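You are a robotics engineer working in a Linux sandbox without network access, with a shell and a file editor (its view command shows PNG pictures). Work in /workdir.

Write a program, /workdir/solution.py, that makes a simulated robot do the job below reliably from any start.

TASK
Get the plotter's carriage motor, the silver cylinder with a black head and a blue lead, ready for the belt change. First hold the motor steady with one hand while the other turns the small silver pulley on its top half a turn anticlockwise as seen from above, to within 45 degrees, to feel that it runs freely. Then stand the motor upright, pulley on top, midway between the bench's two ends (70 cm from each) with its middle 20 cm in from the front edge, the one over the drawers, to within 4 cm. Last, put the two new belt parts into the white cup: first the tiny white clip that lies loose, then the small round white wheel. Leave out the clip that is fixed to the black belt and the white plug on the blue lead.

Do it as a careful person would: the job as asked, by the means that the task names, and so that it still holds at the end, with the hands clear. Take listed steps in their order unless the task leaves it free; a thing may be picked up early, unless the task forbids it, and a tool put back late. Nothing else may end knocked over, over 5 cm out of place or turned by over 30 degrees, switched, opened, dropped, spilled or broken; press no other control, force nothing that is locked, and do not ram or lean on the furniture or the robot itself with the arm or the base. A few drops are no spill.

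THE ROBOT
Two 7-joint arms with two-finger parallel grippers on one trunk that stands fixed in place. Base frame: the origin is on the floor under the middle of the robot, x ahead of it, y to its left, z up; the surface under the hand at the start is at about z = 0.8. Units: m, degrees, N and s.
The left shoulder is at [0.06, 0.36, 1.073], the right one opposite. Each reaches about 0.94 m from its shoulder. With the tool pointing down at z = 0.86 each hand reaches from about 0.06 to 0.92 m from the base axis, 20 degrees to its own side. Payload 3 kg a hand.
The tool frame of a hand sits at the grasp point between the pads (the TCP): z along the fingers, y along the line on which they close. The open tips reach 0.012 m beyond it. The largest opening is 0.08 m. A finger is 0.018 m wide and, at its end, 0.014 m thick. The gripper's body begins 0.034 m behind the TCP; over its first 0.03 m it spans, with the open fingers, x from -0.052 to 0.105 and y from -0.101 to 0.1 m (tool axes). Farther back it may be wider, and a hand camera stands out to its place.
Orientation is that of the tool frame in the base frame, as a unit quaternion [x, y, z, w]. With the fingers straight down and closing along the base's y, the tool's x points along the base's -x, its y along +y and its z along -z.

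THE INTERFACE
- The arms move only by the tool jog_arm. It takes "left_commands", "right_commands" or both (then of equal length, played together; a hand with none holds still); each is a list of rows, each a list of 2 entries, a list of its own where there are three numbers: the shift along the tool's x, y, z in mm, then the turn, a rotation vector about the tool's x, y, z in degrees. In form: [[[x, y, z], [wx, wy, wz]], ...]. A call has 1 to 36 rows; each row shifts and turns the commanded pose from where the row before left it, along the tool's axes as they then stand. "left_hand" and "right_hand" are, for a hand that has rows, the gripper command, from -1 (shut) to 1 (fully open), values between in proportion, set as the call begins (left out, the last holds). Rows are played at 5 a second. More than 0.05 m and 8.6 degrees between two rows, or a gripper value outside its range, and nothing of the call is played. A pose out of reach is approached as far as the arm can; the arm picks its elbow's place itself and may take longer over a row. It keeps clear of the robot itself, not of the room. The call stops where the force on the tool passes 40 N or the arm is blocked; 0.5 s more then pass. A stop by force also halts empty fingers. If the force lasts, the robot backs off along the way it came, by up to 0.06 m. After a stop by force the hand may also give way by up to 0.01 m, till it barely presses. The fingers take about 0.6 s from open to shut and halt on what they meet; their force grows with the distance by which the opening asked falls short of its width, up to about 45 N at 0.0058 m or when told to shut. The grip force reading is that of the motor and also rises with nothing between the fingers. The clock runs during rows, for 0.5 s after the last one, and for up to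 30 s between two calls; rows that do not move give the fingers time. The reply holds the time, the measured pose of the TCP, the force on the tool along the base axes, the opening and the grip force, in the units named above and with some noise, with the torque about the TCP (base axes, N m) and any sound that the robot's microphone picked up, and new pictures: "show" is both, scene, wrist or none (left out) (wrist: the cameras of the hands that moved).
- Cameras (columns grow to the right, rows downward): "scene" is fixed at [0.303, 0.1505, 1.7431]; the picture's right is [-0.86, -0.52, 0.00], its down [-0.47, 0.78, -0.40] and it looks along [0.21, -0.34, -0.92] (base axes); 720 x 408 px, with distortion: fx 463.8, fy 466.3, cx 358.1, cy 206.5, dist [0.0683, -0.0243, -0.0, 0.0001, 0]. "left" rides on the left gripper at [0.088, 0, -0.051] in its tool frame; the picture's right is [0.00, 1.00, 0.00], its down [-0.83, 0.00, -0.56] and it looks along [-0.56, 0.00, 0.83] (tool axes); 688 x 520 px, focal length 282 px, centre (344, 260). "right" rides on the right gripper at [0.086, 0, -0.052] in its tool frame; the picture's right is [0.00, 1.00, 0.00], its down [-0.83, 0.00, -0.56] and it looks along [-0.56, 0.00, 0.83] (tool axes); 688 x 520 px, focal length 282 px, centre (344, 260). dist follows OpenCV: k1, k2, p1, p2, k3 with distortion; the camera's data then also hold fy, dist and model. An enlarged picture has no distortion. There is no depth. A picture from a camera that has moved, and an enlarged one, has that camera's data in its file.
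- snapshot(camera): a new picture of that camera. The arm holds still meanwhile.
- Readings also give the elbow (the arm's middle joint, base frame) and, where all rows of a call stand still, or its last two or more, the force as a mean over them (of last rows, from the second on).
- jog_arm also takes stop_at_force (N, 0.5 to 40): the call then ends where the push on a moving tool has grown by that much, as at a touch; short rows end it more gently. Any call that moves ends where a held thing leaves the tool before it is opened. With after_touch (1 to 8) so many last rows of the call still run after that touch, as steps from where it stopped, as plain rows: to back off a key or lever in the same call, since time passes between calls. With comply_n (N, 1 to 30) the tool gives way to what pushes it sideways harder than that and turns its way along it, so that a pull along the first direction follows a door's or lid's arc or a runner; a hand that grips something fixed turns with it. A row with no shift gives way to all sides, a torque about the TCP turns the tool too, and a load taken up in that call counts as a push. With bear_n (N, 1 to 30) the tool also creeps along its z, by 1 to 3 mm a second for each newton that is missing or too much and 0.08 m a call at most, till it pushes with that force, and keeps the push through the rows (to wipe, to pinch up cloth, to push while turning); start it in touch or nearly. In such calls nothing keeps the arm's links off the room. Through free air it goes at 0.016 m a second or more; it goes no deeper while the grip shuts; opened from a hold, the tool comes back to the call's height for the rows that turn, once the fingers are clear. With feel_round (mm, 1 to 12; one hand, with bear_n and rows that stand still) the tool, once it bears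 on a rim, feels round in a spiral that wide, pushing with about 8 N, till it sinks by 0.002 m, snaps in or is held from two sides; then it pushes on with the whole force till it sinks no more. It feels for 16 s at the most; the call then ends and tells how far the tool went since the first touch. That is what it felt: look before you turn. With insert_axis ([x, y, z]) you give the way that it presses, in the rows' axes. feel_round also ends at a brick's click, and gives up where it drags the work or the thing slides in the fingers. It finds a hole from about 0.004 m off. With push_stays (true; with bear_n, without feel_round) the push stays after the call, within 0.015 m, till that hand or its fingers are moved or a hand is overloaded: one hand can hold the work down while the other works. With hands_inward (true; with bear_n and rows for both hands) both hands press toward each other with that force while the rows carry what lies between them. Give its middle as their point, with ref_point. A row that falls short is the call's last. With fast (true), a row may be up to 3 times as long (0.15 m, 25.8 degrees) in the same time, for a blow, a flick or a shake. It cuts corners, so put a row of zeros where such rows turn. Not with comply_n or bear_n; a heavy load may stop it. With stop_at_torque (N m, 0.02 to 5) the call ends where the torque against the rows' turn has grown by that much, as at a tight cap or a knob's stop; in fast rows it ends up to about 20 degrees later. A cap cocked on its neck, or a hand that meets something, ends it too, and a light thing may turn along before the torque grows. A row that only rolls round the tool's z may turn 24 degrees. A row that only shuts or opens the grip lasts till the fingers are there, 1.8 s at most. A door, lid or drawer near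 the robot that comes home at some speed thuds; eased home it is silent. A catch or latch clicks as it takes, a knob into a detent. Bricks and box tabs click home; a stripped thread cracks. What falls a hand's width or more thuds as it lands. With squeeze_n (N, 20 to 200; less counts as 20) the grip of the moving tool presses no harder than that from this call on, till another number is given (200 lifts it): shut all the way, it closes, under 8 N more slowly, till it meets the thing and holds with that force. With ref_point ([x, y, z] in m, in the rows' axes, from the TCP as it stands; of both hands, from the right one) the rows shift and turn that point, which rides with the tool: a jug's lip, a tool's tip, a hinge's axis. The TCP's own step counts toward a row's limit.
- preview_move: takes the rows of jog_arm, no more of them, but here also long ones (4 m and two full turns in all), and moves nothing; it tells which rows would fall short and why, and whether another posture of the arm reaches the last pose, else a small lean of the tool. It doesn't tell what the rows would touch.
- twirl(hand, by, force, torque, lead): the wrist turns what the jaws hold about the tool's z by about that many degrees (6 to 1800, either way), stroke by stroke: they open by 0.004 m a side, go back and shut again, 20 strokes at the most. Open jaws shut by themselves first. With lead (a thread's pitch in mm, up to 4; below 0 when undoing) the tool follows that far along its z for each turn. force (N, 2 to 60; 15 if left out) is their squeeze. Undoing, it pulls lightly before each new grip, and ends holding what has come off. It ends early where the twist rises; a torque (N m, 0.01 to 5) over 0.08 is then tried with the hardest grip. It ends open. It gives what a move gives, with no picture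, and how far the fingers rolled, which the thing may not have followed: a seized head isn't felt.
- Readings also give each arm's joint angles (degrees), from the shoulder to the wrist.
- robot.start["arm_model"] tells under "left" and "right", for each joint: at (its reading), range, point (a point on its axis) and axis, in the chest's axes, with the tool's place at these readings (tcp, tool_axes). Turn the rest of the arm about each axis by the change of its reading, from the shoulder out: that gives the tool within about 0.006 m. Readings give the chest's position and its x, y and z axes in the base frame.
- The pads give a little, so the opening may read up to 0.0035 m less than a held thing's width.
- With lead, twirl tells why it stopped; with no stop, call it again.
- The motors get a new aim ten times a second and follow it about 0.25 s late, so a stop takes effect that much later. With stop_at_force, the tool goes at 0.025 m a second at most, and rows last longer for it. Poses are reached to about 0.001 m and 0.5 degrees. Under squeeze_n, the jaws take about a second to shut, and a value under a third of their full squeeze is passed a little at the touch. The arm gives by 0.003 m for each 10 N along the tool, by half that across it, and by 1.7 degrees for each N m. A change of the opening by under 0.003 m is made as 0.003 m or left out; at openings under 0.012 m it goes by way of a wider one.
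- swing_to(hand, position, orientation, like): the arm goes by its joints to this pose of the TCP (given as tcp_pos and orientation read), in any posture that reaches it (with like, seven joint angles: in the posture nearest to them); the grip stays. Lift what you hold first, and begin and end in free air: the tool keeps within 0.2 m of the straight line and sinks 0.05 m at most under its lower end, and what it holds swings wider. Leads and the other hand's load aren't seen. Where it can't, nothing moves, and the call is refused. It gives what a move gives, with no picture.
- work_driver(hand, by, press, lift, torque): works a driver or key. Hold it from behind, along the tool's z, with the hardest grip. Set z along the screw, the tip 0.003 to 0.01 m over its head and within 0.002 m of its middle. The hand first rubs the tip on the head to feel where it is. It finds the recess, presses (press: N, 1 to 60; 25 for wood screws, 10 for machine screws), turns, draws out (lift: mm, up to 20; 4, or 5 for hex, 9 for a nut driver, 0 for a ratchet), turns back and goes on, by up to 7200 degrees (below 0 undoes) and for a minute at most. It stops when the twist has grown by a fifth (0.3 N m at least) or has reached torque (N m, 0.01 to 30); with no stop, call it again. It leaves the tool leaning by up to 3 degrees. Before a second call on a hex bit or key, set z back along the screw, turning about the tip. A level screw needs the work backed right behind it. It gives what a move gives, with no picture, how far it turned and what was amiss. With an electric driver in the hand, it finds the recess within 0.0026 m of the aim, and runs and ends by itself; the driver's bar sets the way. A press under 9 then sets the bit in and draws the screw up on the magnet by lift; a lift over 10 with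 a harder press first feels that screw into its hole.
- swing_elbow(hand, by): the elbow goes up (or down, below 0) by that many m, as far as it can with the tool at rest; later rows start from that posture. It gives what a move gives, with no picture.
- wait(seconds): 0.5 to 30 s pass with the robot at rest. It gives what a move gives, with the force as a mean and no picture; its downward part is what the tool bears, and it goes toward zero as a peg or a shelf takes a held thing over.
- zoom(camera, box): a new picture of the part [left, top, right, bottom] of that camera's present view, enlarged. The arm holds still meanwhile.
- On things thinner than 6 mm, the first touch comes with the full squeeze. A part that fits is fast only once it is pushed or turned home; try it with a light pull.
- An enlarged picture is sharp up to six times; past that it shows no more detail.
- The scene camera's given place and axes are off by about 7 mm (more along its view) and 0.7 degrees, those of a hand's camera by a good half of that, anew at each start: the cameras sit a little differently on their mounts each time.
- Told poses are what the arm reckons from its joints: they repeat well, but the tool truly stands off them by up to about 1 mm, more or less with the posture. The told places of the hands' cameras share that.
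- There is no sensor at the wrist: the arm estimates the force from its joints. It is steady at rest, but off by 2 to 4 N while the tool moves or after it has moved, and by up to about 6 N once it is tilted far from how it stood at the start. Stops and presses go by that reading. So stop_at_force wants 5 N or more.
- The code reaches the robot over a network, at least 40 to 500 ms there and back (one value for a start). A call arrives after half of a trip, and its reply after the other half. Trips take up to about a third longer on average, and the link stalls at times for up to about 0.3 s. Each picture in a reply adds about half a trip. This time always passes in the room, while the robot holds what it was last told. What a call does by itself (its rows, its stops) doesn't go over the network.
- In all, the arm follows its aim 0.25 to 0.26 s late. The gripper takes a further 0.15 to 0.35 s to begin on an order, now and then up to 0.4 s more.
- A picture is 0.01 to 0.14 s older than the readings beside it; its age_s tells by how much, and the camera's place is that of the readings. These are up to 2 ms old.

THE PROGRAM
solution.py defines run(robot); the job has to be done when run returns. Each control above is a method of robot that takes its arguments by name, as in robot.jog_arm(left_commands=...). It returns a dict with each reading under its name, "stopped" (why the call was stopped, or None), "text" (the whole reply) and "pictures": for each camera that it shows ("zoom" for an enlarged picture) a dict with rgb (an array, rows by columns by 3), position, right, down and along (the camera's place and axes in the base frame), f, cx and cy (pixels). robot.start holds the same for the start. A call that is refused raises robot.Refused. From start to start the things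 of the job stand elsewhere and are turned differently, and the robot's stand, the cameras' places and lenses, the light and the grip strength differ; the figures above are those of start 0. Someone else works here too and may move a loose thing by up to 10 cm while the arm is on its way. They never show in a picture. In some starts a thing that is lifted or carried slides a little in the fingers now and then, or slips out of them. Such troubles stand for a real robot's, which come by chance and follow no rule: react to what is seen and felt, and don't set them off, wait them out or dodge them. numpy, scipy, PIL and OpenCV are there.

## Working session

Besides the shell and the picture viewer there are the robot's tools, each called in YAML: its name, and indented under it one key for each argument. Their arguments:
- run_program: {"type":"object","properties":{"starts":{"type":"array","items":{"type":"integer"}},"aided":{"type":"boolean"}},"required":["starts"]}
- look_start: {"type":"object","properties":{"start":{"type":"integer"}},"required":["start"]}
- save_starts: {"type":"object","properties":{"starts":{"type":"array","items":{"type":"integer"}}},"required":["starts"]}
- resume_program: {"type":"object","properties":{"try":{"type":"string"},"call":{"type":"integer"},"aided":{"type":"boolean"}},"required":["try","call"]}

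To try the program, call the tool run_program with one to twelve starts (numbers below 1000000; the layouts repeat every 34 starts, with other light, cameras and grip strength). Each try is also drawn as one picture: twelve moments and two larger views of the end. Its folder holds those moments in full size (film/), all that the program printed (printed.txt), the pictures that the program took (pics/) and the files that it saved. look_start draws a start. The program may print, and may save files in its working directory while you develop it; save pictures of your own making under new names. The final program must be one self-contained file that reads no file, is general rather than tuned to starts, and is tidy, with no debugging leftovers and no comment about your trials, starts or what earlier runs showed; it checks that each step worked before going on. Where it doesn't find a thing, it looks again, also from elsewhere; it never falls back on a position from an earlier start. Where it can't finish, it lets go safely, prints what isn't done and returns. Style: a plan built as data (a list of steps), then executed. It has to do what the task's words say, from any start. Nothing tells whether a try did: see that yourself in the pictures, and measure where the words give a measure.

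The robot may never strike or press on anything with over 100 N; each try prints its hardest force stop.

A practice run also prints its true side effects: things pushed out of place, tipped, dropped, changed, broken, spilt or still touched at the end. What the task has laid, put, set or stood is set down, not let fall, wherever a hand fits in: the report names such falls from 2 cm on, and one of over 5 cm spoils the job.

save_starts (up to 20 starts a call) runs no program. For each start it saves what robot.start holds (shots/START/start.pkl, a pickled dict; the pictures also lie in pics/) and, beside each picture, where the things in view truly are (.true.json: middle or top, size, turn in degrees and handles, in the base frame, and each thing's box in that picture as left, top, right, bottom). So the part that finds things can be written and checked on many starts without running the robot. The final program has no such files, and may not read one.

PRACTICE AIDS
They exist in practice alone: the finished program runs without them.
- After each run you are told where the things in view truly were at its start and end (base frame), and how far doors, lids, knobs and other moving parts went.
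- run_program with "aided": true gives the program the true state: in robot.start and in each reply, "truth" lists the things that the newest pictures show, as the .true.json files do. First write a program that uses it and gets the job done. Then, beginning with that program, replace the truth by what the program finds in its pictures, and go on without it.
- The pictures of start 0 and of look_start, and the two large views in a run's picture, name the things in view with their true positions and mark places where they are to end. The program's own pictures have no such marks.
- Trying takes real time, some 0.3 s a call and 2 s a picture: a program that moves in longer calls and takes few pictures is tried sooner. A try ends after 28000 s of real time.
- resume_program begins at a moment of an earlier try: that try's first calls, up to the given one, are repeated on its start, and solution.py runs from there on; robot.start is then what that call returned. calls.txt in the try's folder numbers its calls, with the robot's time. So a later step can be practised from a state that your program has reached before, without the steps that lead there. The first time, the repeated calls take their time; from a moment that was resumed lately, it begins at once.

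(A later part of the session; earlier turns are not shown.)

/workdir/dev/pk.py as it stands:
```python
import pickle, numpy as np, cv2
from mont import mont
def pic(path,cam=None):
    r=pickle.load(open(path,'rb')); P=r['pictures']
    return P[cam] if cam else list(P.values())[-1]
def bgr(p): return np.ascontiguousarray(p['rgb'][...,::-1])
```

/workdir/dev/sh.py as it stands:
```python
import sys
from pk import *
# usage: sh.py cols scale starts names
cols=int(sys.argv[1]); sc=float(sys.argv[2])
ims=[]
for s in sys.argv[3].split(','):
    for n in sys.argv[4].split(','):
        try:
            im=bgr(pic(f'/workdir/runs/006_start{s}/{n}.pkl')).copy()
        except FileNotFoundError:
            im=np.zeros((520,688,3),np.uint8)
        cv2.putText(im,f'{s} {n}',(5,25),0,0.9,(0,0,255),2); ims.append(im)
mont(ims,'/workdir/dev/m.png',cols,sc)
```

View /workdir/dev/m0.png

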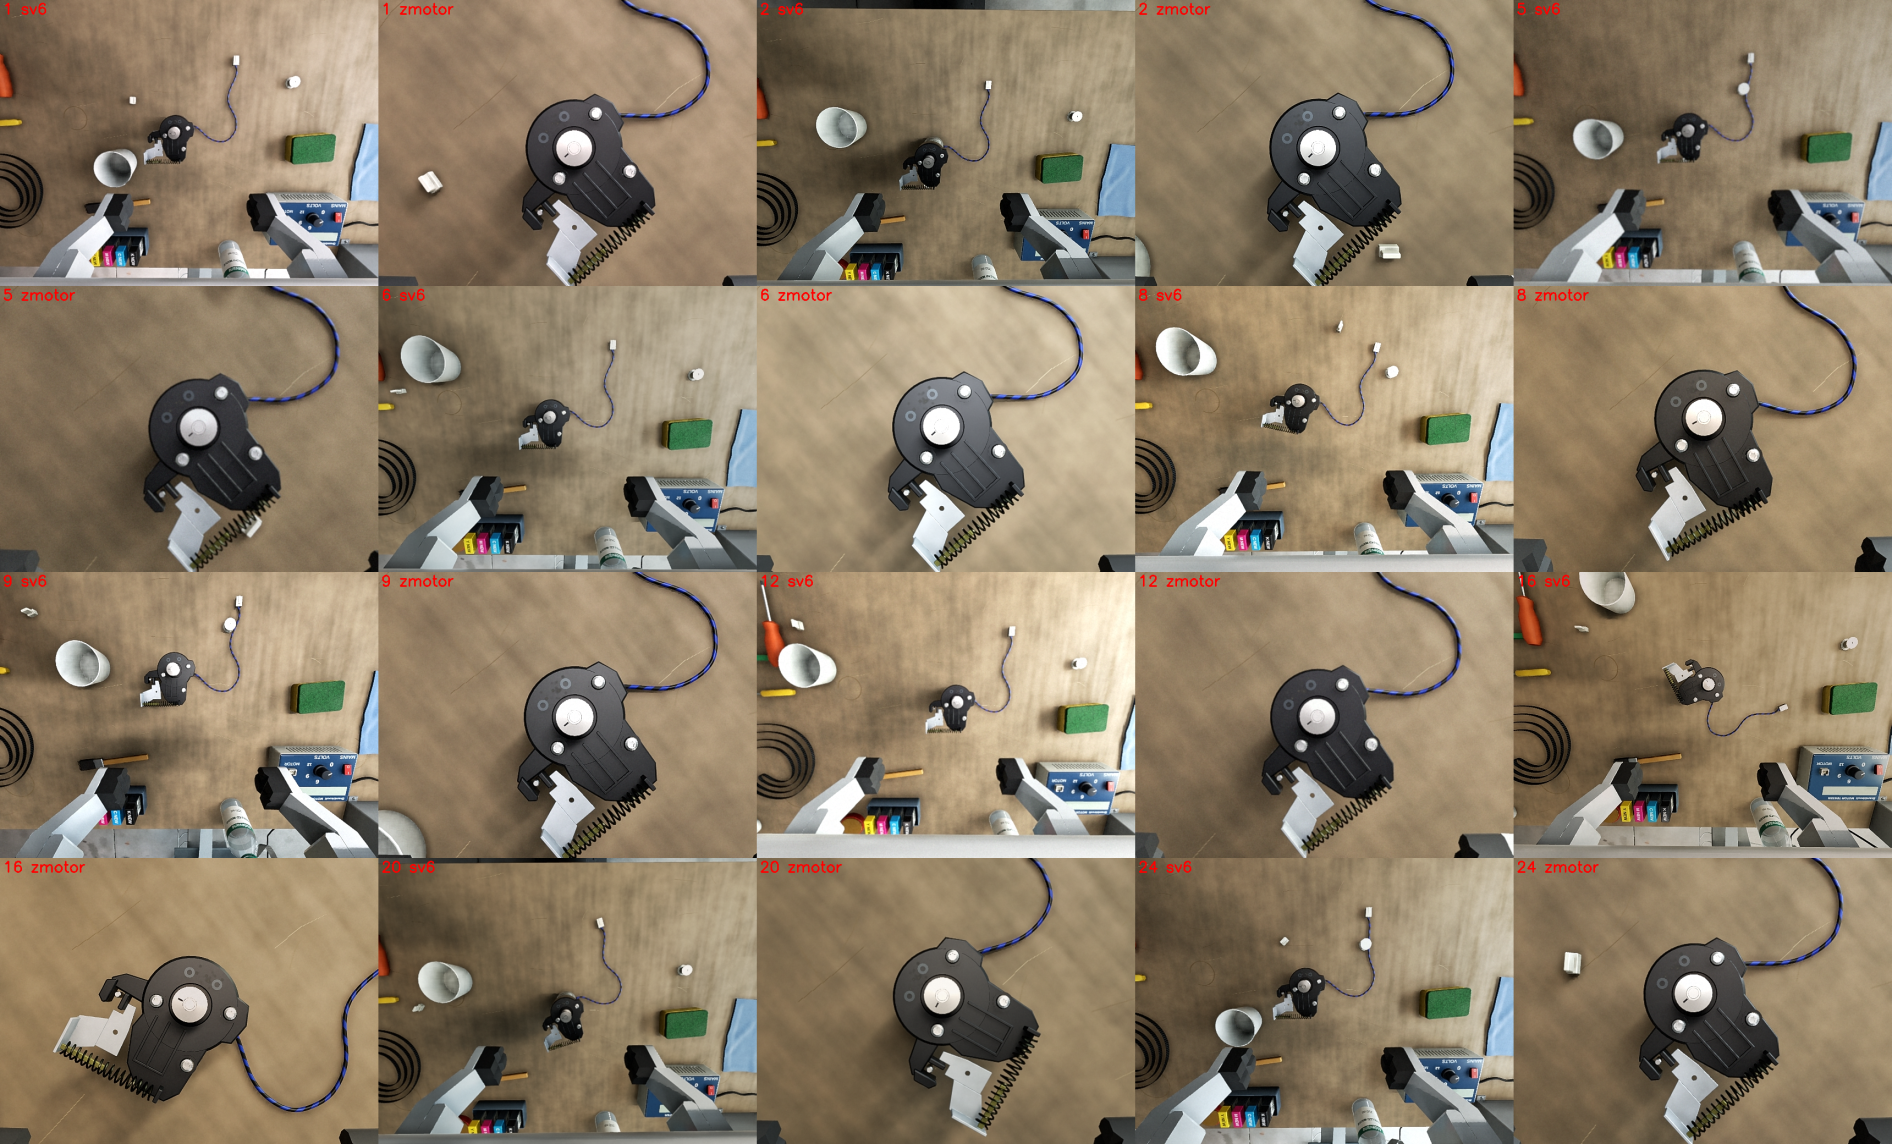

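View /workdir/dev/m1.png

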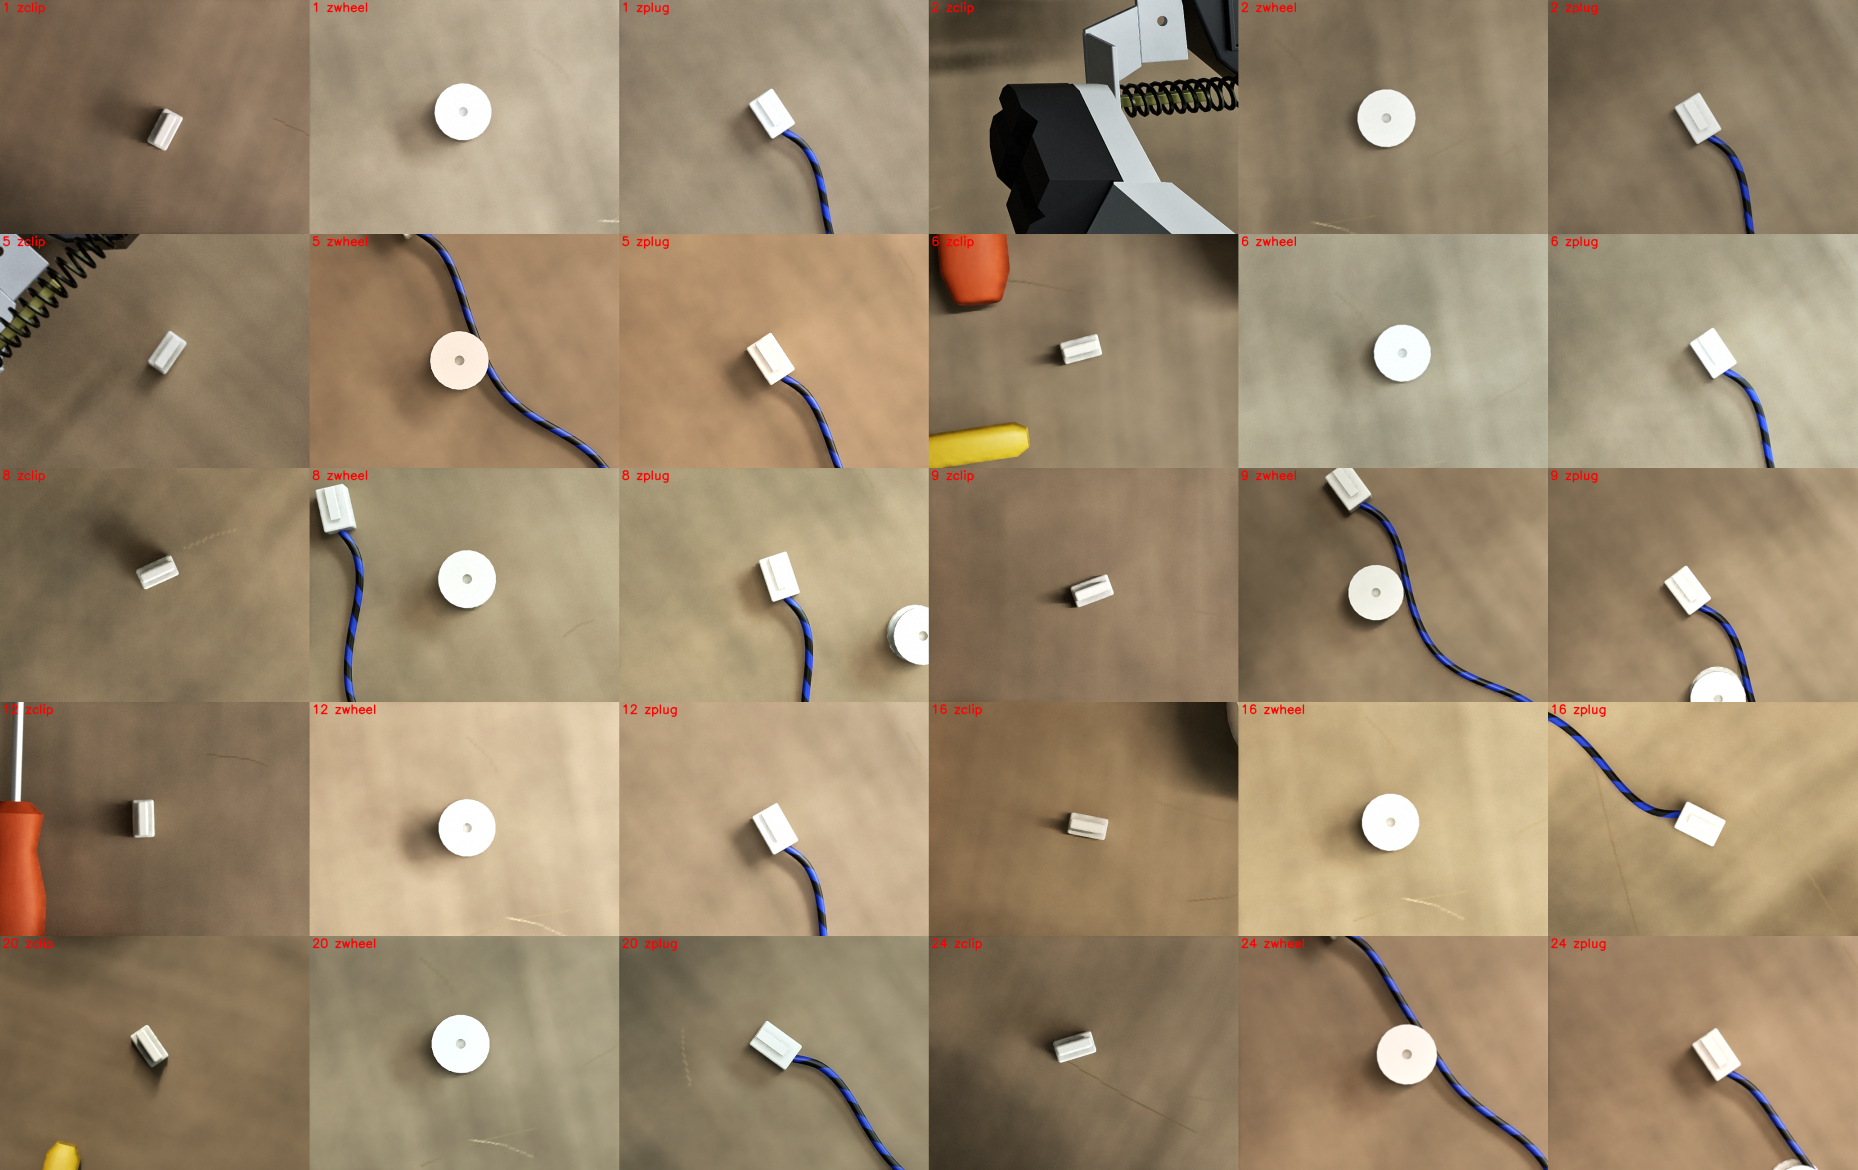

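```bash
cd /workdir/dev; python3 sh.py 4 0.68 1,5,12,16,20,24 cal_right_open,cal_right_shut
```

```text
(no output)
```

View /workdir/dev/m.png

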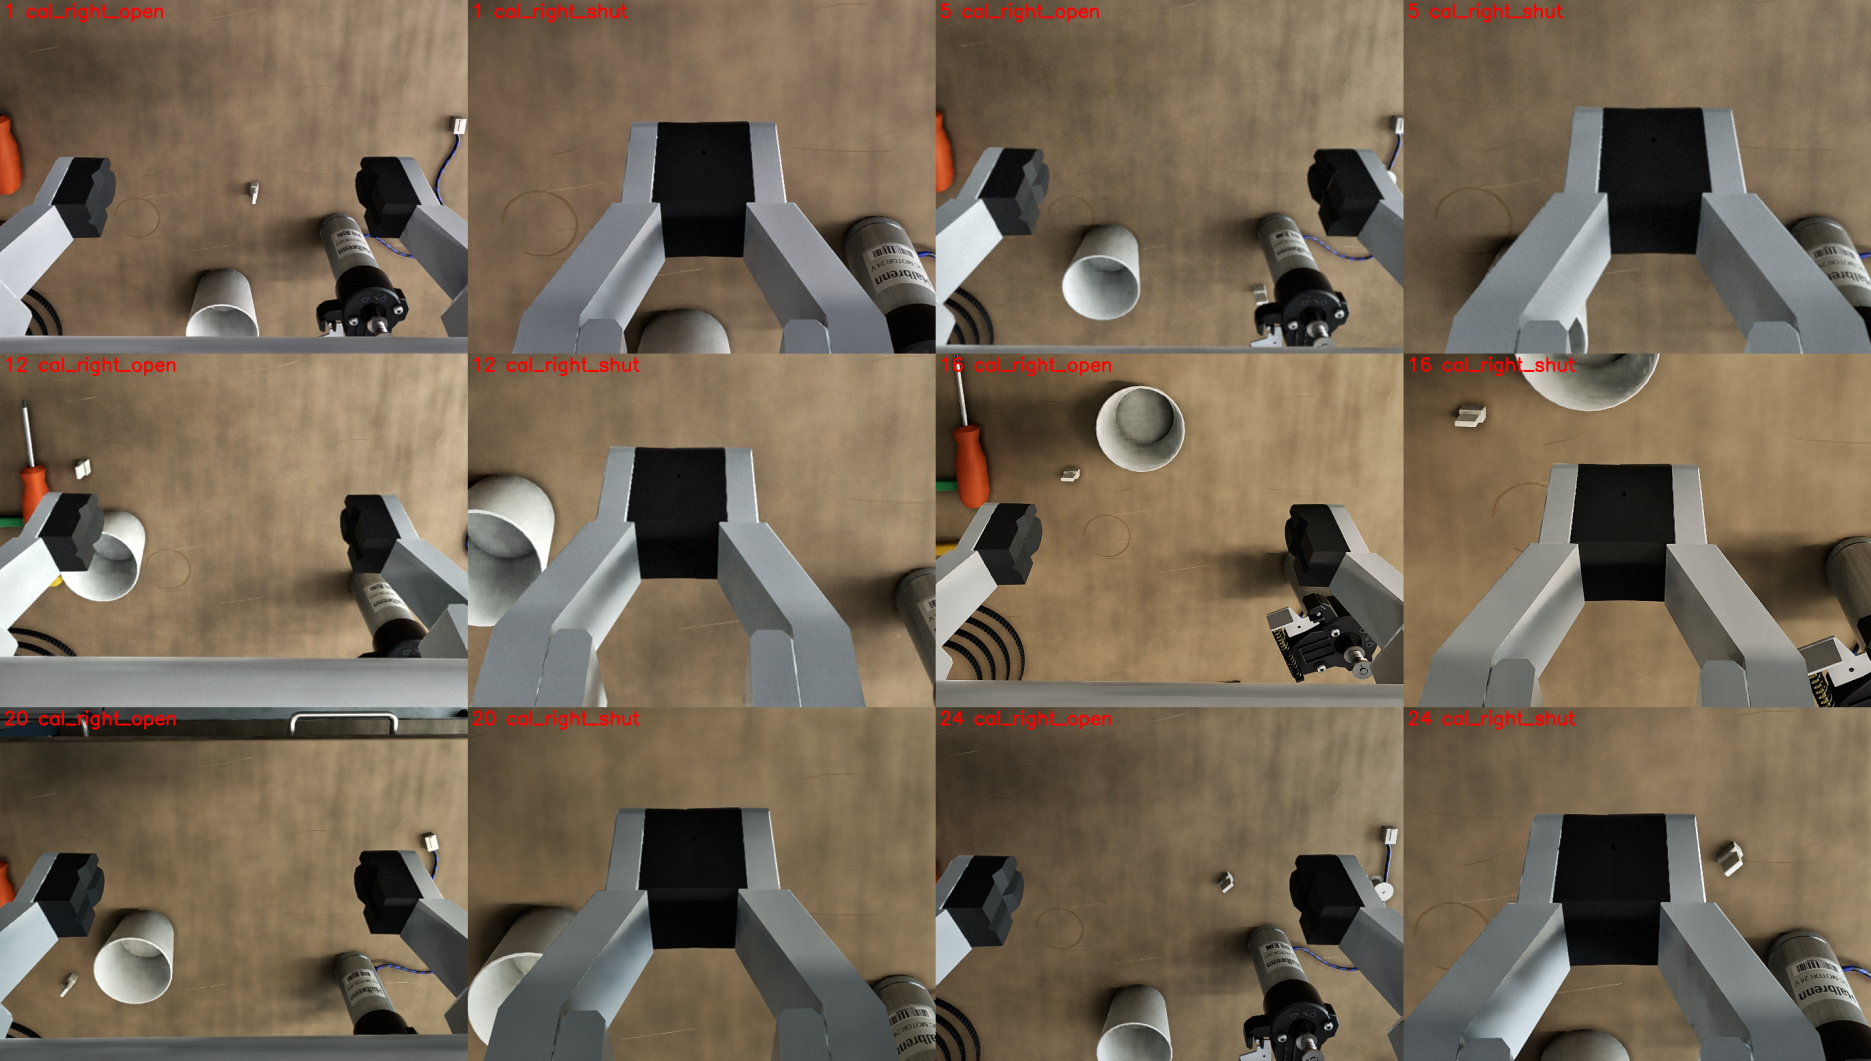

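```bash
cd /workdir/dev; cat > ds.py <<'E'
import pickle, numpy as np, cv2, glob
from scipy.spatial.transform import Rotation as Rot
np.set_printoptions(precision=4, suppress=True, linewidth=170)
ST=[1,2,5,6,8,9,12,16,20,24]
def load(s,n):
    return pickle.load(open(f'/workdir/runs/006_start{s}/{n}.pkl','rb'))
SIDE={'sv0':'left','sv2':'left','sv3':'left','sv1':'right','sv4':'right','sv5':'right','sv6':'right','motor':'right','cup':'right','clip':'right','plug':'left','wheel':'left','clip_pre':'right','cup_pre':'right','turn0':'right','turn1':'right'}
def side(n):
    if n.startswith('hold'): return 'left'
    if n.startswith('cal'): return n.split('_')[1]
    return SIDE.get(n) or SIDE[n[1:]]
def raw(s,n):
    r=load(s,n); h=side(n); st=r['state']
    pic=r['pictures'].get('zoom') or r['pictures'][h]
    return pic,np.array(st[h+'_tcp_pos']),Rot.from_quat(st[h+'_orientation']).as_matrix(),st[h+'_width'],r['all']
E
python3 - <<'E'
from ds import *
for s in ST:
    for n in ('sv2','sv4'):
        pic,p,R,w,T=raw(s,n)
        A=np.array([pic['right'],pic['down'],pic['along']]).T
        print(s,n,R.T@(pic['position']-p),(R.T@A)[:,2],(R.T@A)[:,0],pic['f'],pic['cx'],pic['cy'],w,[k for k in pic if k not in('rgb','position','right','down','along','f','cx','cy')])
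for k,v in T.items(): print(k,{a:b for a,b in v.items() if a not in('name','box')})
ims=[]
for s in (1,5,16):
  for n in ('cal_right_open',):
    pic,p,R,w,T=raw(s,n); im=pic['rgb'][200:400,:,::-1]
    ims.append(np.hstack([im[:,30:230],im[:,470:670]]))
cv2.imwrite('m.png',cv2.resize(np.vstack(ims),None,fx=2,fy=2))
E
```

```text
1 sv2 [ 0.0857 -0.0007 -0.0514] [-0.5611  0.0015  0.8279] [ 0.0001  1.     -0.0017] 282.4 344.0 260.0 0.08 ['age_s']
1 sv4 [ 0.0868  0.0009 -0.0526] [-0.5622  0.0014  0.8271] [ 0.0008  1.     -0.001 ] 282.4 344.0 260.0 0.08 ['age_s']
2 sv2 [ 0.0857  0.0008 -0.0505] [-0.5614  0.0005  0.8276] [-0.0011  1.     -0.0014] 282.4 344.0 260.0 0.08 ['age_s']
2 sv4 [ 0.0866 -0.0013 -0.0523] [-0.5618  0.0017  0.8272] [-0.0003  1.     -0.0022] 282.4 344.0 260.0 0.08 ['age_s']
5 sv2 [ 0.0864 -0.0006 -0.0507] [-0.5642  0.0003  0.8256] [-0.0003  1.     -0.0005] 282.4 344.0 260.0 0.08 ['age_s']
5 sv4 [ 0.0858  0.0008 -0.0529] [-0.5623 -0.002   0.827 ] [-0.0012  1.      0.0016] 282.4 344.0 260.0 0.08 ['age_s']
6 sv2 [ 0.0853  0.0005 -0.0511] [-0.5619  0.0019  0.8271] [ 0.0007  1.     -0.0018] 282.4 344.0 260.0 0.08 ['age_s']
6 sv4 [ 0.0876 -0.0001 -0.0519] [-0.5619  0.0024  0.8272] [ 0.0006  1.     -0.0024] 282.4 344.0 260.0 0.08 ['age_s']
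8 sv2 [ 0.0853 -0.0003 -0.0508] [-0.5619  0.0007  0.8273] [0.001 1.    0.   ] 282.4 344.0 260.0 0.08 ['age_s']
8 sv4 [ 0.0878  0.0006 -0.052 ] [-0.5629  0.0006  0.8266] [ 0.001  1.    -0.   ] 282.4 344.0 260.0 0.08 ['age_s']
9 sv2 [ 0.0854 -0.0007 -0.0492] [-0.5625 -0.0001  0.8268] [0.0001 1.     0.0003] 282.4 344.0 260.0 0.08 ['age_s']
9 sv4 [ 0.0857  0.0008 -0.0531] [-0.5631  0.0018  0.8264] [ 0.0014  1.     -0.0011] 282.4 344.0 260.0 0.08 ['age_s']
12 sv2 [ 0.0864  0.0005 -0.0503] [-0.5615 -0.0008  0.8275] [-0.0007  1.      0.0005] 282.4 344.0 260.0 0.08 ['age_s']
12 sv4 [ 0.0858 -0.001  -0.0527] [-0.5614 -0.0004  0.8275] [-0.0008  1.     -0.0002] 282.4 344.0 260.0 0.08 ['age_s']
16 sv2 [ 0.0856 -0.0006 -0.0512] [-0.5612  0.0005  0.8277] [-0.0002  1.     -0.0007] 282.4 344.0 260.0 0.0799 ['age_s']
16 sv4 [ 0.0866  0.0013 -0.0524] [-0.5625 -0.0006  0.8268] [-0.0004  1.      0.0004] 282.4 344.0 260.0 0.0799 ['age_s']
20 sv2 [ 0.085  -0.0001 -0.0507] [-0.563   0.0008  0.8264] [-0.0025  1.     -0.0028] 282.4 344.0 260.0 0.08 ['age_s']
20 sv4 [ 0.088   0.0011 -0.0521] [-0.5633  0.0003  0.8262] [-0.0004  1.     -0.0006] 282.4 344.0 260.0 0.08 ['age_s']
24 sv2 [ 0.0851  0.0002 -0.0511] [-0.5602  0.0017  0.8283] [ 0.0015  1.     -0.001 ] 282.4 344.0 260.0 0.08 ['age_s']
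24 sv4 [ 0.0876  0.0007 -0.0522] [-0.5602 -0.0012  0.8285] [-0.      1.      0.0014] 282.4 344.0 260.0 0.08 ['age_s']
carriage motor {'centre': [0.647, -0.066, 0.859], 'size': [0.088, 0.085, 0.118], 'yaw': -90.0, 'tilt': 0, 'foot_top_z': [0.8, 0.917]}
motor pulley {'centre': [0.633, -0.056, 0.92], 'moves': 'turns', 'axis': [0.0, 0.0, 1.0], 'pivot': [0.633, -0.056, 0.92], 'now': -0.0, 'shut_open': [0.0, 360.0]}
service bench {'top': [0.67, -0.03, 0.8], 'size': [1.36, 0.64], 'yaw': -90.0}
spare belt clip {'centre': [0.548, -0.111, 0.81], 'size': [0.009, 0.016, 0.021], 'yaw': -136.0, 'tilt': 0, 'foot_top_z': [0.8, 0.821]}
rinsing cup {'centre': [0.729, -0.213, 0.828], 'size': [0.084, 0.082, 0.055], 'yaw': 92.0, 'tilt': 0, 'foot_top_z': [0.8, 0.855]}
spare idler pulley {'centre': [0.556, 0.065, 0.807], 'size': [0.024, 0.024, 0.014], 'yaw': -65.0, 'tilt': 0, 'foot_top_z': [0.8, 0.814]}
star screwdriver {'centre': [0.484, -0.45, 0.813], 'size': [0.027, 0.027, 0.168], 'yaw': -90.0, 'tilt': 90, 'foot_top_z': [0.8, 0.827]}
right mount screw {'centre': [0.64, -0.074, 0.908], 'size': [0.008, 0.009, 0.003], 'yaw': -90.0, 'tilt': 0, 'foot_top_z': [0.906, 0.909]}
tension spring {'centre': [0.686, -0.08, 0.912], 'size': [0.056, 0.01, 0.009], 'yaw': -90.0, 'tilt': 0, 'foot_top_z': [0.908, 0.917]}
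felt oiler {'centre': [0.628, -0.505, 0.807], 'size': [0.14, 0.014, 0.014], 'yaw': -87.0, 'tilt': 0, 'foot_top_z': [0.8, 0.814]}
sponge {'centre': [0.685, 0.25, 0.816], 'corners': [[0.719, 0.208, 0.803], [0.711, 0.297, 0.803], [0.651, 0.292, 0.817], [0.659, 0.203, 0.829]], 'top_z': 0.832}
left mount screw {'centre': [0.627, -0.034, 0.908], 'size': [0.008, 0.009, 0.003], 'yaw': -90.0, 'tilt': 0, 'foot_top_z': [0.906, 0.909]}
rear mount screw {'centre': [0.664, -0.042, 0.908], 'size': [0.008, 0.009, 0.003], 'yaw': -90.0, 'tilt': 0, 'foot_top_z': [0.906, 0.909]}
motor lead plug {'centre': [0.492, 0.069, 0.806], 'size': [0.012, 0.012, 0.018], 'yaw': 90.0, 'tilt': 90, 'foot_top_z': [0.8, 0.812]}
foam swab {'centre': [0.547, -0.533, 0.806], 'size': [0.125, 0.02, 0.014], 'yaw': -90.0, 'tilt': 1, 'foot_top_z': [0.798, 0.815]}
motor lead {'centre': [0.612, 0.054, 0.803], 'corners': [[0.672, 0.053, 0.802], [0.516, 0.074, 0.804], [0.501, 0.069, 0.805], [0.633, -0.031, 0.812]], 'top_z': 0.812}
dusting brush {'centre': [0.845, -0.222, 0.804], 'size': [0.173, 0.026, 0.009], 'yaw': -82.0, 'tilt': 0, 'foot_top_z': [0.8, 0.809]}
new drive belt {'centre': [0.811, -0.544, 0.804], 'corners': [[0.892, -0.471, 0.803], [0.735, -0.441, 0.803], [0.734, -0.635, 0.804], [0.891, -0.654, 0.804]], 'top_z': 0.804}
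cover screw {'centre': [0.539, -0.628, 0.807], 'size': [0.009, 0.009, 0.017], 'yaw': -130.0, 'tilt': 80, 'foot_top_z': [0.8, 0.814]}
middle bench drawer {'centre': [0.51, -0.03, 0.691], 'handles': [[0.322, -0.03, 0.705]], 'moves': 'slides', 'axis': [-1.0, 0.0, 0.0], 'now': 0.0, 'shut_open': [0.0, 0.33]}
volts dial {'centre': [0.844, 0.255, 0.861], 'handles': [[0.844, 0.255, 0.865]], 'moves': 'turns', 'axis': [0.0, 0.0, -1.0], 'pivot': [0.844, 0.255, 0.852], 'now': 0.0, 'shut_open': [0.0, 240.0]}
tester power switch {'centre': [0.839, 0.311, 0.855], 'handles': [[0.839, 0.311, 0.859]], 'moves': 'turns', 'axis': [0.0, 1.0, 0.0], 'pivot': [0.84, 0.311, 0.852], 'now': -12.0, 'shut_open': [-12.0, 12.0]}
motor tester {'centre': [0.865, 0.25, 0.829], 'size': [0.17, 0.12, 0.059], 'yaw': -90.0, 'tilt': 0, 'foot_top_z': [0.8, 0.859]}
blue rag {'centre': [0.727, 0.503, 0.803], 'corners': [[0.829, 0.39, 0.803], [0.818, 0.626, 0.803], [0.617, 0.619, 0.803], [0.628, 0.382, 0.803]], 'top_z': 0.805, 'own_corners': [[0.617, 0.619, 0.803], [0.628, 0.382, 0.803], [0.829, 0.39, 0.803], [0.818, 0.626, 0.803]], 'lies_open': 1.0}
```

View /workdir/dev/m.png

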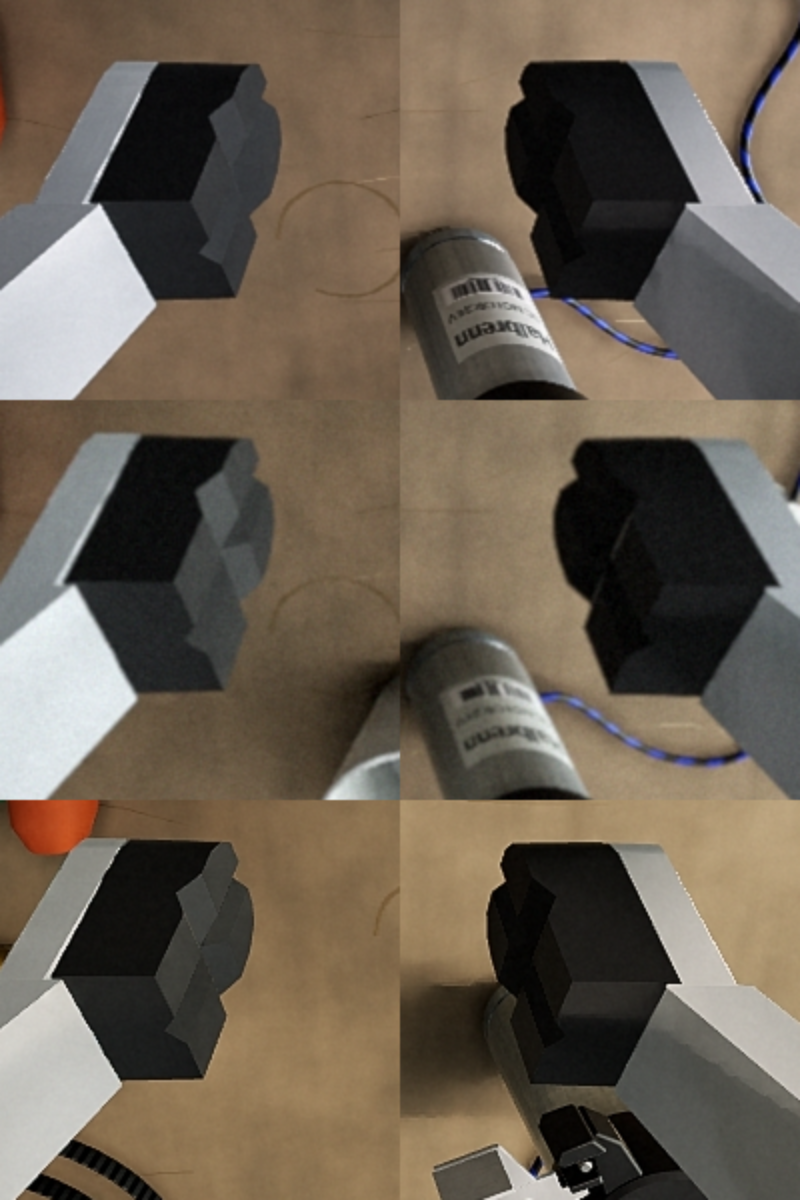

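```bash
cd /workdir/dev; cat > ba.py <<'E'
from ds import *
from scipy.optimize import least_squares
import itertools,time
sift=cv2.SIFT_create(contrastThreshold=0.015)
bf=cv2.BFMatcher()
NAMES={'left':['sv0','sv2','sv3','plug','wheel','hold0'],'right':['sv1','sv4','sv5','sv6','motor','cup','clip']}
out={}
for s in ST:
  for h,names in NAMES.items():
    V=[]
    for n in names:
        pic,p,R,w,T=raw(s,n)
        g=cv2.cvtColor(pic['rgb'],cv2.COLOR_RGB2GRAY)
        m=np.full(g.shape,255,np.uint8); m[310:,:270]=0; m[310:,420:]=0; m[460:]=0
        k,d=sift.detectAndCompute(g,m)
        A=np.array([pic['right'],pic['down'],pic['along']]).T
        u=np.array([x.pt for x in k])+0.25
        V.append((np.array(pic['position']),A,R,np.c_[(u-[pic['cx'],pic['cy']])/pic['f'],np.ones(len(u))],d))
    pairs=[]
    for a,b in itertools.combinations(range(len(V)),2):
        m=[x for x,y in bf.knnMatch(V[a][4],V[b][4],k=2) if x.distance<0.75*y.distance]
        if len(m)<5: continue
        ra=V[a][3][[x.queryIdx for x in m]]; rb=V[b][3][[x.trainIdx for x in m]]
        def gp(v,r):
            d=r@v[1].T; return v[0]+d*((0.8-v[0][2])/d[:,2])[:,None]
        ok=np.linalg.norm(gp(V[a],ra)-gp(V[b],rb),axis=1)<0.025
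        if ok.sum()>3: pairs.append((a,b,ra[ok],rb[ok]))
    def res(x,full=False):
        dR=Rot.from_rotvec(x[3:6]).as_matrix(); r=[]
        for a,b,ra,rb in pairs:
            g=[]
            for v,rr in((V[a],ra),(V[b],rb)):
                c=v[0]+v[2]@x[:3]; d=rr@(v[2]@dR@v[2].T@v[1]).T
                g.append(c+d*((0.8-c[2])/d[:,2])[:,None])
            r.append((g[0]-g[1])[:,:2].ravel()*1000)
        return np.concatenate(r)
    x=np.zeros(6)
    for sc in (3,1,0.5):
        x=least_squares(res,x,loss='cauchy',f_scale=sc,x_scale=0.003).x
    r=res(x)
    print(s,h,'t',(x[:3]*1000).round(1),'rot',np.degrees(x[3:]).round(2),'n',len(r)//2,'inl',(np.abs(r)<1).sum()//2,'mad %.2f'%np.median(np.abs(r)))
    out[s,h]=x
pickle.dump(out,open('ba.pkl','wb'))
E
time python3 ba.py
```

```text
1 left t [ 1.7  1.4 -4. ] rot [-0.12 -0.28 -0.47] n 232 inl 136 mad 0.76
1 right t [ 6.7  0.9 -2.2] rot [ 0.33 -0.39  0.43] n 572 inl 261 mad 1.12
2 left t [2.8 1.9 0.8] rot [-0.13 -0.29  0.11] n 134 inl 77 mad 0.76
2 right t [ 4.7  2.4 -1.2] rot [-0.11 -0.03 -0.2 ] n 670 inl 480 mad 0.52
5 left t [ 2.4 -0.   5.4] rot [ 0.08 -0.32 -0.11] n 251 inl 151 mad 0.74
5 right t [-3.1 -1.6  1. ] rot [0.19 0.27 0.09] n 348 inl 155 mad 1.21
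6 left t [ 4.6 -3.5 -0.7] rot [-0.04 -0.48 -0.15] n 154 inl 92 mad 0.76
6 right t [-2.3  2.4  0.8] rot [0.18 0.04 0.04] n 611 inl 418 mad 0.58
8 left t [-3.8  0.4 -3.2] rot [0.3  0.24 0.65] n 253 inl 149 mad 0.76
8 right t [-0.  -1.9 -1.9] rot [-0.37 -0.58  0.08] n 429 inl 237 mad 0.83
9 left t [ 8.1  5.7 -9.3] rot [-0.14  0.14  0.08] n 249 inl 112 mad 1.45
9 right t [-2.5 -1.3  5.2] rot [-0.11 -0.    0.22] n 633 inl 417 mad 0.65
12 left t [6.8 1.  0.2] rot [ 0.17 -0.11  0.55] n 333 inl 180 mad 0.88
12 right t [ 3.7  4.1 -6.9] rot [ 0.09 -0.27 -0.16] n 581 inl 321 mad 0.85
16 left t [ 1.4 -0.4 -0.9] rot [-0.35  0.03  0.15] n 139 inl 62 mad 1.22
16 right t [ 2.1  2.7 -2.2] rot [0.33 0.3  0.33] n 325 inl 202 mad 0.66
20 left t [-6.7  2.3 -2.3] rot [-0.29 -0.01  0.4 ] n 142 inl 88 mad 0.69
20 right t [-0.7  1.5 -0.9] rot [-0.4  -0.25  0.15] n 372 inl 245 mad 0.62
24 left t [-3.2 -8.4 10.4] rot [-0.79 -0.49  0.24] n 165 inl 89 mad 0.86
24 right t [-5.8  1.6  4.3] rot [-0.55  0.12 -0.15] n 346 inl 155 mad 1.13
real	0m15.118s
user	0m18.863s
sys	0m2.246s
```

```bash
cd /workdir/dev; cat > pad.py <<'E'
from ds import *
from scipy.optimize import minimize, least_squares
from scipy.ndimage import map_coordinates
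def pad_points(w,X=0.009,Zt=0.012,Zh=-0.006,T=0.0095,gap=0.0005):
    P=[];N=[]
    for s in(-1,1):
        for t in np.linspace(0.15,0.85,6):
            P+=[[X,s*(w/2+0.001+t*0.008),Zt],[X,s*(w/2+T),Zh+t*(Zt-Zh)],[-X,s*(w/2+t*0.008),Zh]]
            N+=[[0,0,1],[0,s,0],[-1,0,0]]
    return np.array(P),np.array(N,float)*gap
def fit(L,c,A,f,w,**k):
    P,N=pad_points(w,**k)
    def score(T):
        T=np.atleast_2d(T)
        def at(Q):
            d=(Q[None]-c-T[:,None])@A
            return map_coordinates(L,[259.5+f*d[...,1]/d[...,2],343.5+f*d[...,0]/d[...,2]],order=1,mode='nearest')
        return np.tanh(at(P+N)-at(P-N)).mean(1)
    g=np.arange(-0.014,0.0141,0.0007)
    G=np.stack(np.meshgrid(g,g,g),-1).reshape(-1,3)
    S=score(G); t=G[S.argmax()]
    second=S[np.linalg.norm(G-t,axis=1)>0.004].max()
    g=np.arange(-0.001,0.00101,0.0001); G=t+np.stack(np.meshgrid(g,g,g),-1).reshape(-1,3)
    S=score(G); return G[S.argmax()],S.max(),second
if __name__=='__main__':
  ba=pickle.load(open('ba.pkl','rb')); out={}
  for s in ST:
    for h,names in (('left',['sv0','sv2','sv3']),('right',['sv1','sv4','sv5'])):
        Ls=[]
        for n in names:
            pic,p,R,w,T=raw(s,n); Ls.append(np.log(pic['rgb'].astype(np.float32).mean(2)+10))
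        A=R.T@np.array([pic['right'],pic['down'],pic['along']]).T; c=R.T@(pic['position']-p)
        t,sc,sec=fit(cv2.GaussianBlur(np.mean(Ls,0),(0,0),0.7),c,A,pic['f'],w)
        t1,sc1,_=fit(cv2.GaussianBlur(Ls[1],(0,0),0.7),c,A,pic['f'],w)
        print(s,h,(t*1000).round(1),'%.2f %.2f'%(sc,sec),'single',((t1-t)*1000).round(1),'ba',(ba[s,h][:3]*1000).round(1))
        out[s,h]=t
  pickle.dump(out,open('pad.pkl','wb'))
E
time python3 pad.py
```

```text
1 left [ 1.6  0.8 -4.1] 0.57 0.42 single [-0.1  0.   0.1] ba [ 1.7  1.4 -4. ]
1 right [ 6.7 -1.6 -0.6] 0.58 0.43 single [-0.1  0.   0.1] ba [ 6.7  0.9 -2.2]
2 left [2.  1.7 1.5] 0.62 0.45 single [-0.2 -0.   0.2] ba [2.8 1.9 0.8]
2 right [4.5 3.3 0.4] 0.58 0.46 single [-0.3 -0.1  0.5] ba [ 4.7  2.4 -1.2]
5 left [1.5 1.  6.6] 0.60 0.43 single [0.1 0.  0. ] ba [ 2.4 -0.   5.4]
5 right [-1.  -3.6  3.7] 0.51 0.39 single [-0.1 -0.1  0.2] ba [-3.1 -1.6  1. ]
6 left [ 5.  -3.2 -0.4] 0.52 0.40 single [-0.2  0.   0.2] ba [ 4.6 -3.5 -0.7]
6 right [-2.5  2.7  2.8] 0.59 0.48 single [0. 0. 0.] ba [-2.3  2.4  0.8]
8 left [-2.6 -0.2  0.1] 0.57 0.43 single [-0.1  0.   0. ] ba [-3.8  0.4 -3.2]
8 right [-2.6 -1.3 -1.2] 0.53 0.44 single [-0.1  0.   0.1] ba [-0.  -1.9 -1.9]
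9 left [ 9.3  7.1 -7.6] 0.56 0.43 single [-0.1 -0.1  0.1] ba [ 8.1  5.7 -9.3]
9 right [-1.  -3.1  4.8] 0.56 0.44 single [-0.4  0.1  3.3] ba [-2.5 -1.3  5.2]
12 left [ 5.3 -0.6  1.7] 0.56 0.41 single [ 0.1  0.1 -0. ] ba [6.8 1.  0.2]
12 right [ 4.3  5.3 -4.4] 0.54 0.37 single [ 0.1 -0.1 -0.2] ba [ 3.7  4.1 -6.9]
16 left [1.8 1.3 0.7] 0.52 0.41 single [-0.1  0.   0.1] ba [ 1.4 -0.4 -0.9]
16 right [ 3.   0.9 -0.8] 0.56 0.43 single [-0.3  0.1  0.6] ba [ 2.1  2.7 -2.2]
20 left [-4.7  0.9  1.8] 0.53 0.48 single [-0.2 -0.1  0.1] ba [-6.7  2.3 -2.3]
20 right [-1.6  0.3  0.4] 0.57 0.46 single [ 0.2  0.1 -0.2] ba [-0.7  1.5 -0.9]
24 left [-2.6 -4.6  9.6] 0.56 0.45 single [0. 0. 0.] ba [-3.2 -8.4 10.4]
24 right [-5.8  3.2  4.2] 0.58 0.46 single [0.  0.1 0. ] ba [-5.8  1.6  4.3]
real	0m21.795s
user	0m16.474s
sys	0m5.508s
```

```bash
cd /workdir/dev; cat > pad2.py <<'E'
from pad import *
cal=pickle.load(open('pad.pkl','rb'))
ims=[]
for s,h in ((1,'right'),(9,'left'),(20,'left'),(24,'left')):
  row=[]
  for n in ('open','shut'):
    pic,p,R,w,T=raw(s,f'cal_{h}_{n}')
    A=R.T@np.array([pic['right'],pic['down'],pic['along']]).T; c=R.T@(pic['position']-p)+cal[s,h]
    P,N=pad_points(w); d=(P-c)@A; u=d[:,:2]/d[:,2:]*pic['f']+[pic['cx'],pic['cy']]-0.5
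    im=np.ascontiguousarray(pic['rgb'][...,::-1]); im=cv2.resize(im,None,fx=2,fy=2)
    for x in u: cv2.circle(im,(int(x[0]*2+.5),int(x[1]*2+.5)),2,(0,0,255),-1)
    m=u.mean(0)*2
    for side_ in ((0,1) if n=='open' else (2,)):
        m=(u[:18] if side_==0 else u[18:] if side_==1 else u).mean(0)*2
        hw=130 if n=='open' else 260
        crop=cv2.getRectSubPix(im,(2*hw,2*hw),tuple(map(float,m))); row.append(cv2.resize(crop,(330,330)))
  ims.append(np.hstack(row))
cv2.imwrite('m.png',np.vstack(ims))
E
python3 pad2.py
```

```text
(no output)
```

View /workdir/dev/m.png

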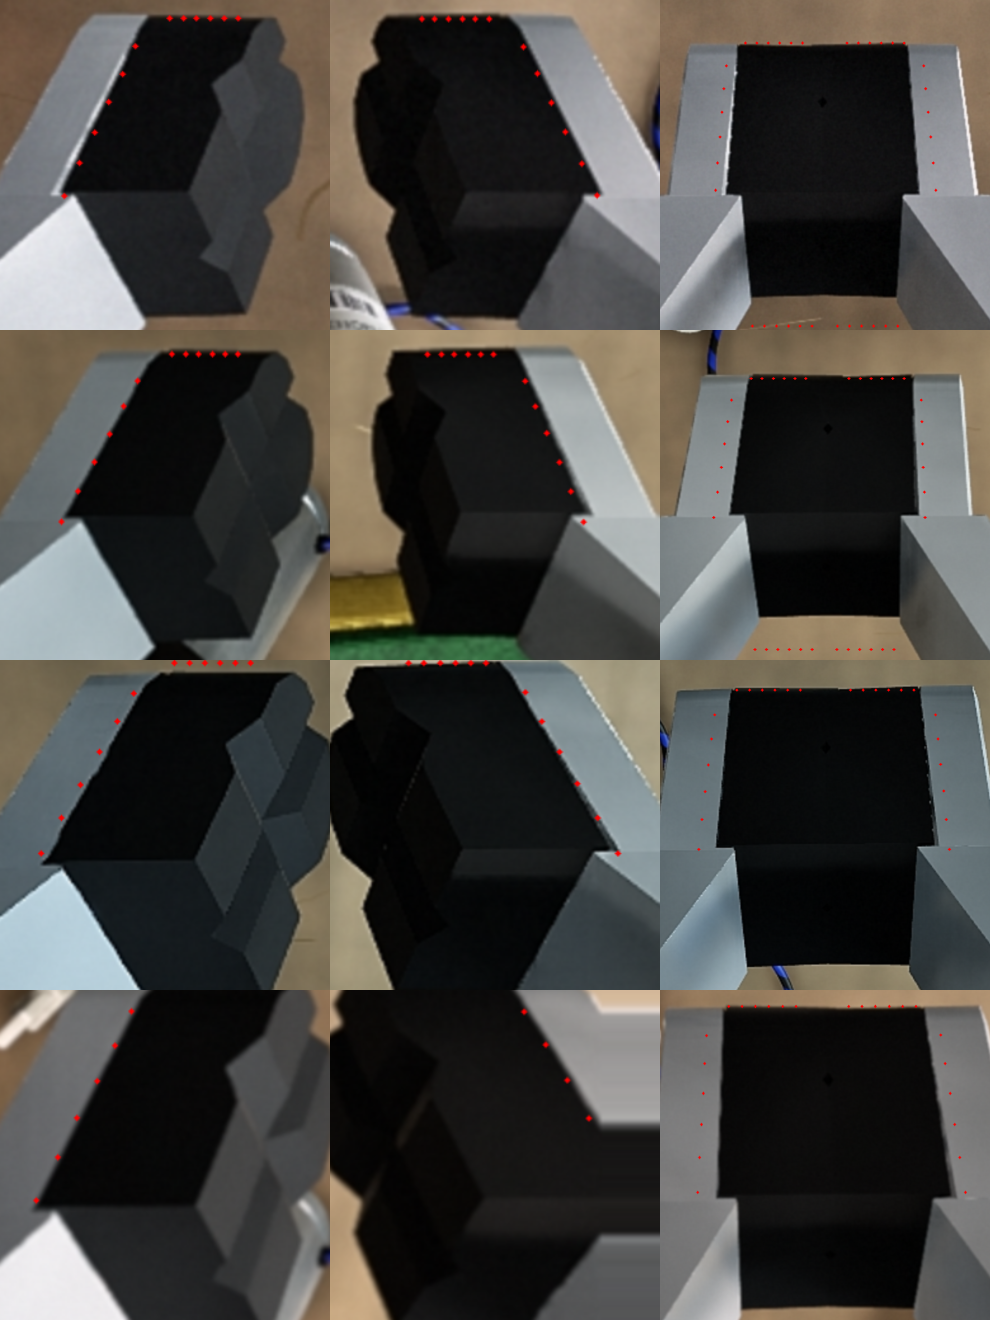

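```bash
cd /workdir/dev; cat > pad3.py <<'E'
from pad import *
cal=pickle.load(open('pad.pkl','rb'))
def score(x,data,X=0.0088,Zt=0.0117):
    t=x[:3];T,Zh=x[3:5];dR=Rot.from_rotvec([0,0,x[5]*3]).as_matrix();tot=0
    for L,c,A,pic,w in data:
        P,N=pad_points(w,X=X,Zt=Zt,T=T,Zh=Zh,gap=0.00025)
        def at(Q):
            d=(Q-c-t)@A@dR; u=d[:,:2]/d[:,2:]*pic['f']+[pic['cx'],pic['cy']]-0.5
            return map_coordinates(L,[u[:,1],u[:,0]],order=1,mode='nearest')
        tot+=(at(P+N)-at(P-N)).mean()
    return -tot
for s in ST[:6]:
  for h in('left','right'):
    data=[]
    for n in ('open','shut'):
        pic,p,R,w,T=raw(s,f'cal_{h}_{n}')
        A=R.T@np.array([pic['right'],pic['down'],pic['along']]).T; c=R.T@(pic['position']-p)
        data.append((cv2.GaussianBlur(pic['rgb'].astype(np.float32).mean(2)**.5,(0,0),2.0),c,A,pic,w))
    x=np.r_[cal[s,h]+[-0.001,0,0.001],0.008,-0.0035,0]
    for k in range(3):
        r=minimize(score,x,args=(data,),method='Nelder-Mead',options=dict(initial_simplex=np.vstack([x,x+np.eye(6)*0.0008]),xatol=1e-5,fatol=1e-4,maxiter=2000)); x=r.x
    print(s,h,(x*1000).round(1),round(r.fun,2),w)
E
python3 pad3.py
```

```text
1 left [ 0.1  0.9 -3.1  8.2 -2.9 -1. ] -6.79 0.0
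1 right [ 3.3 -1.1  1.8  8.  -2.6  2.5] -6.55 0.0
2 left [ 0.   1.7  2.9  8.1 -2.9  0.4] -7.57 0.0
2 right [ 1.6  3.6  2.1  8.1 -2.9  0.9] -7.87 0.0
5 left [-0.9  0.4  7.8  8.1 -2.9 -1.6] -7.33 0.0
5 right [-3.8 -3.2  5.4  8.  -2.7 -0.2] -6.56 0.0
6 left [ 2.3 -3.8  1.2  8.1 -2.7 -1.6] -7.97 0.0
6 right [-4.9  2.5  4.1  8.1 -2.7 -1.4] -7.87 0.0
8 left [-4.9  0.6  1.8  8.2 -2.8  2. ] -8.02 0.0
8 right [-5.1 -0.9  0.2  8.1 -2.7  2. ] -7.28 0.0
9 left [ 6.5  6.8 -6.2  8.2 -2.8  1. ] -6.91 0.0
9 right [-3.5 -2.8  9.2  8.1 -2.8  0.5] -8.12 0.0
```

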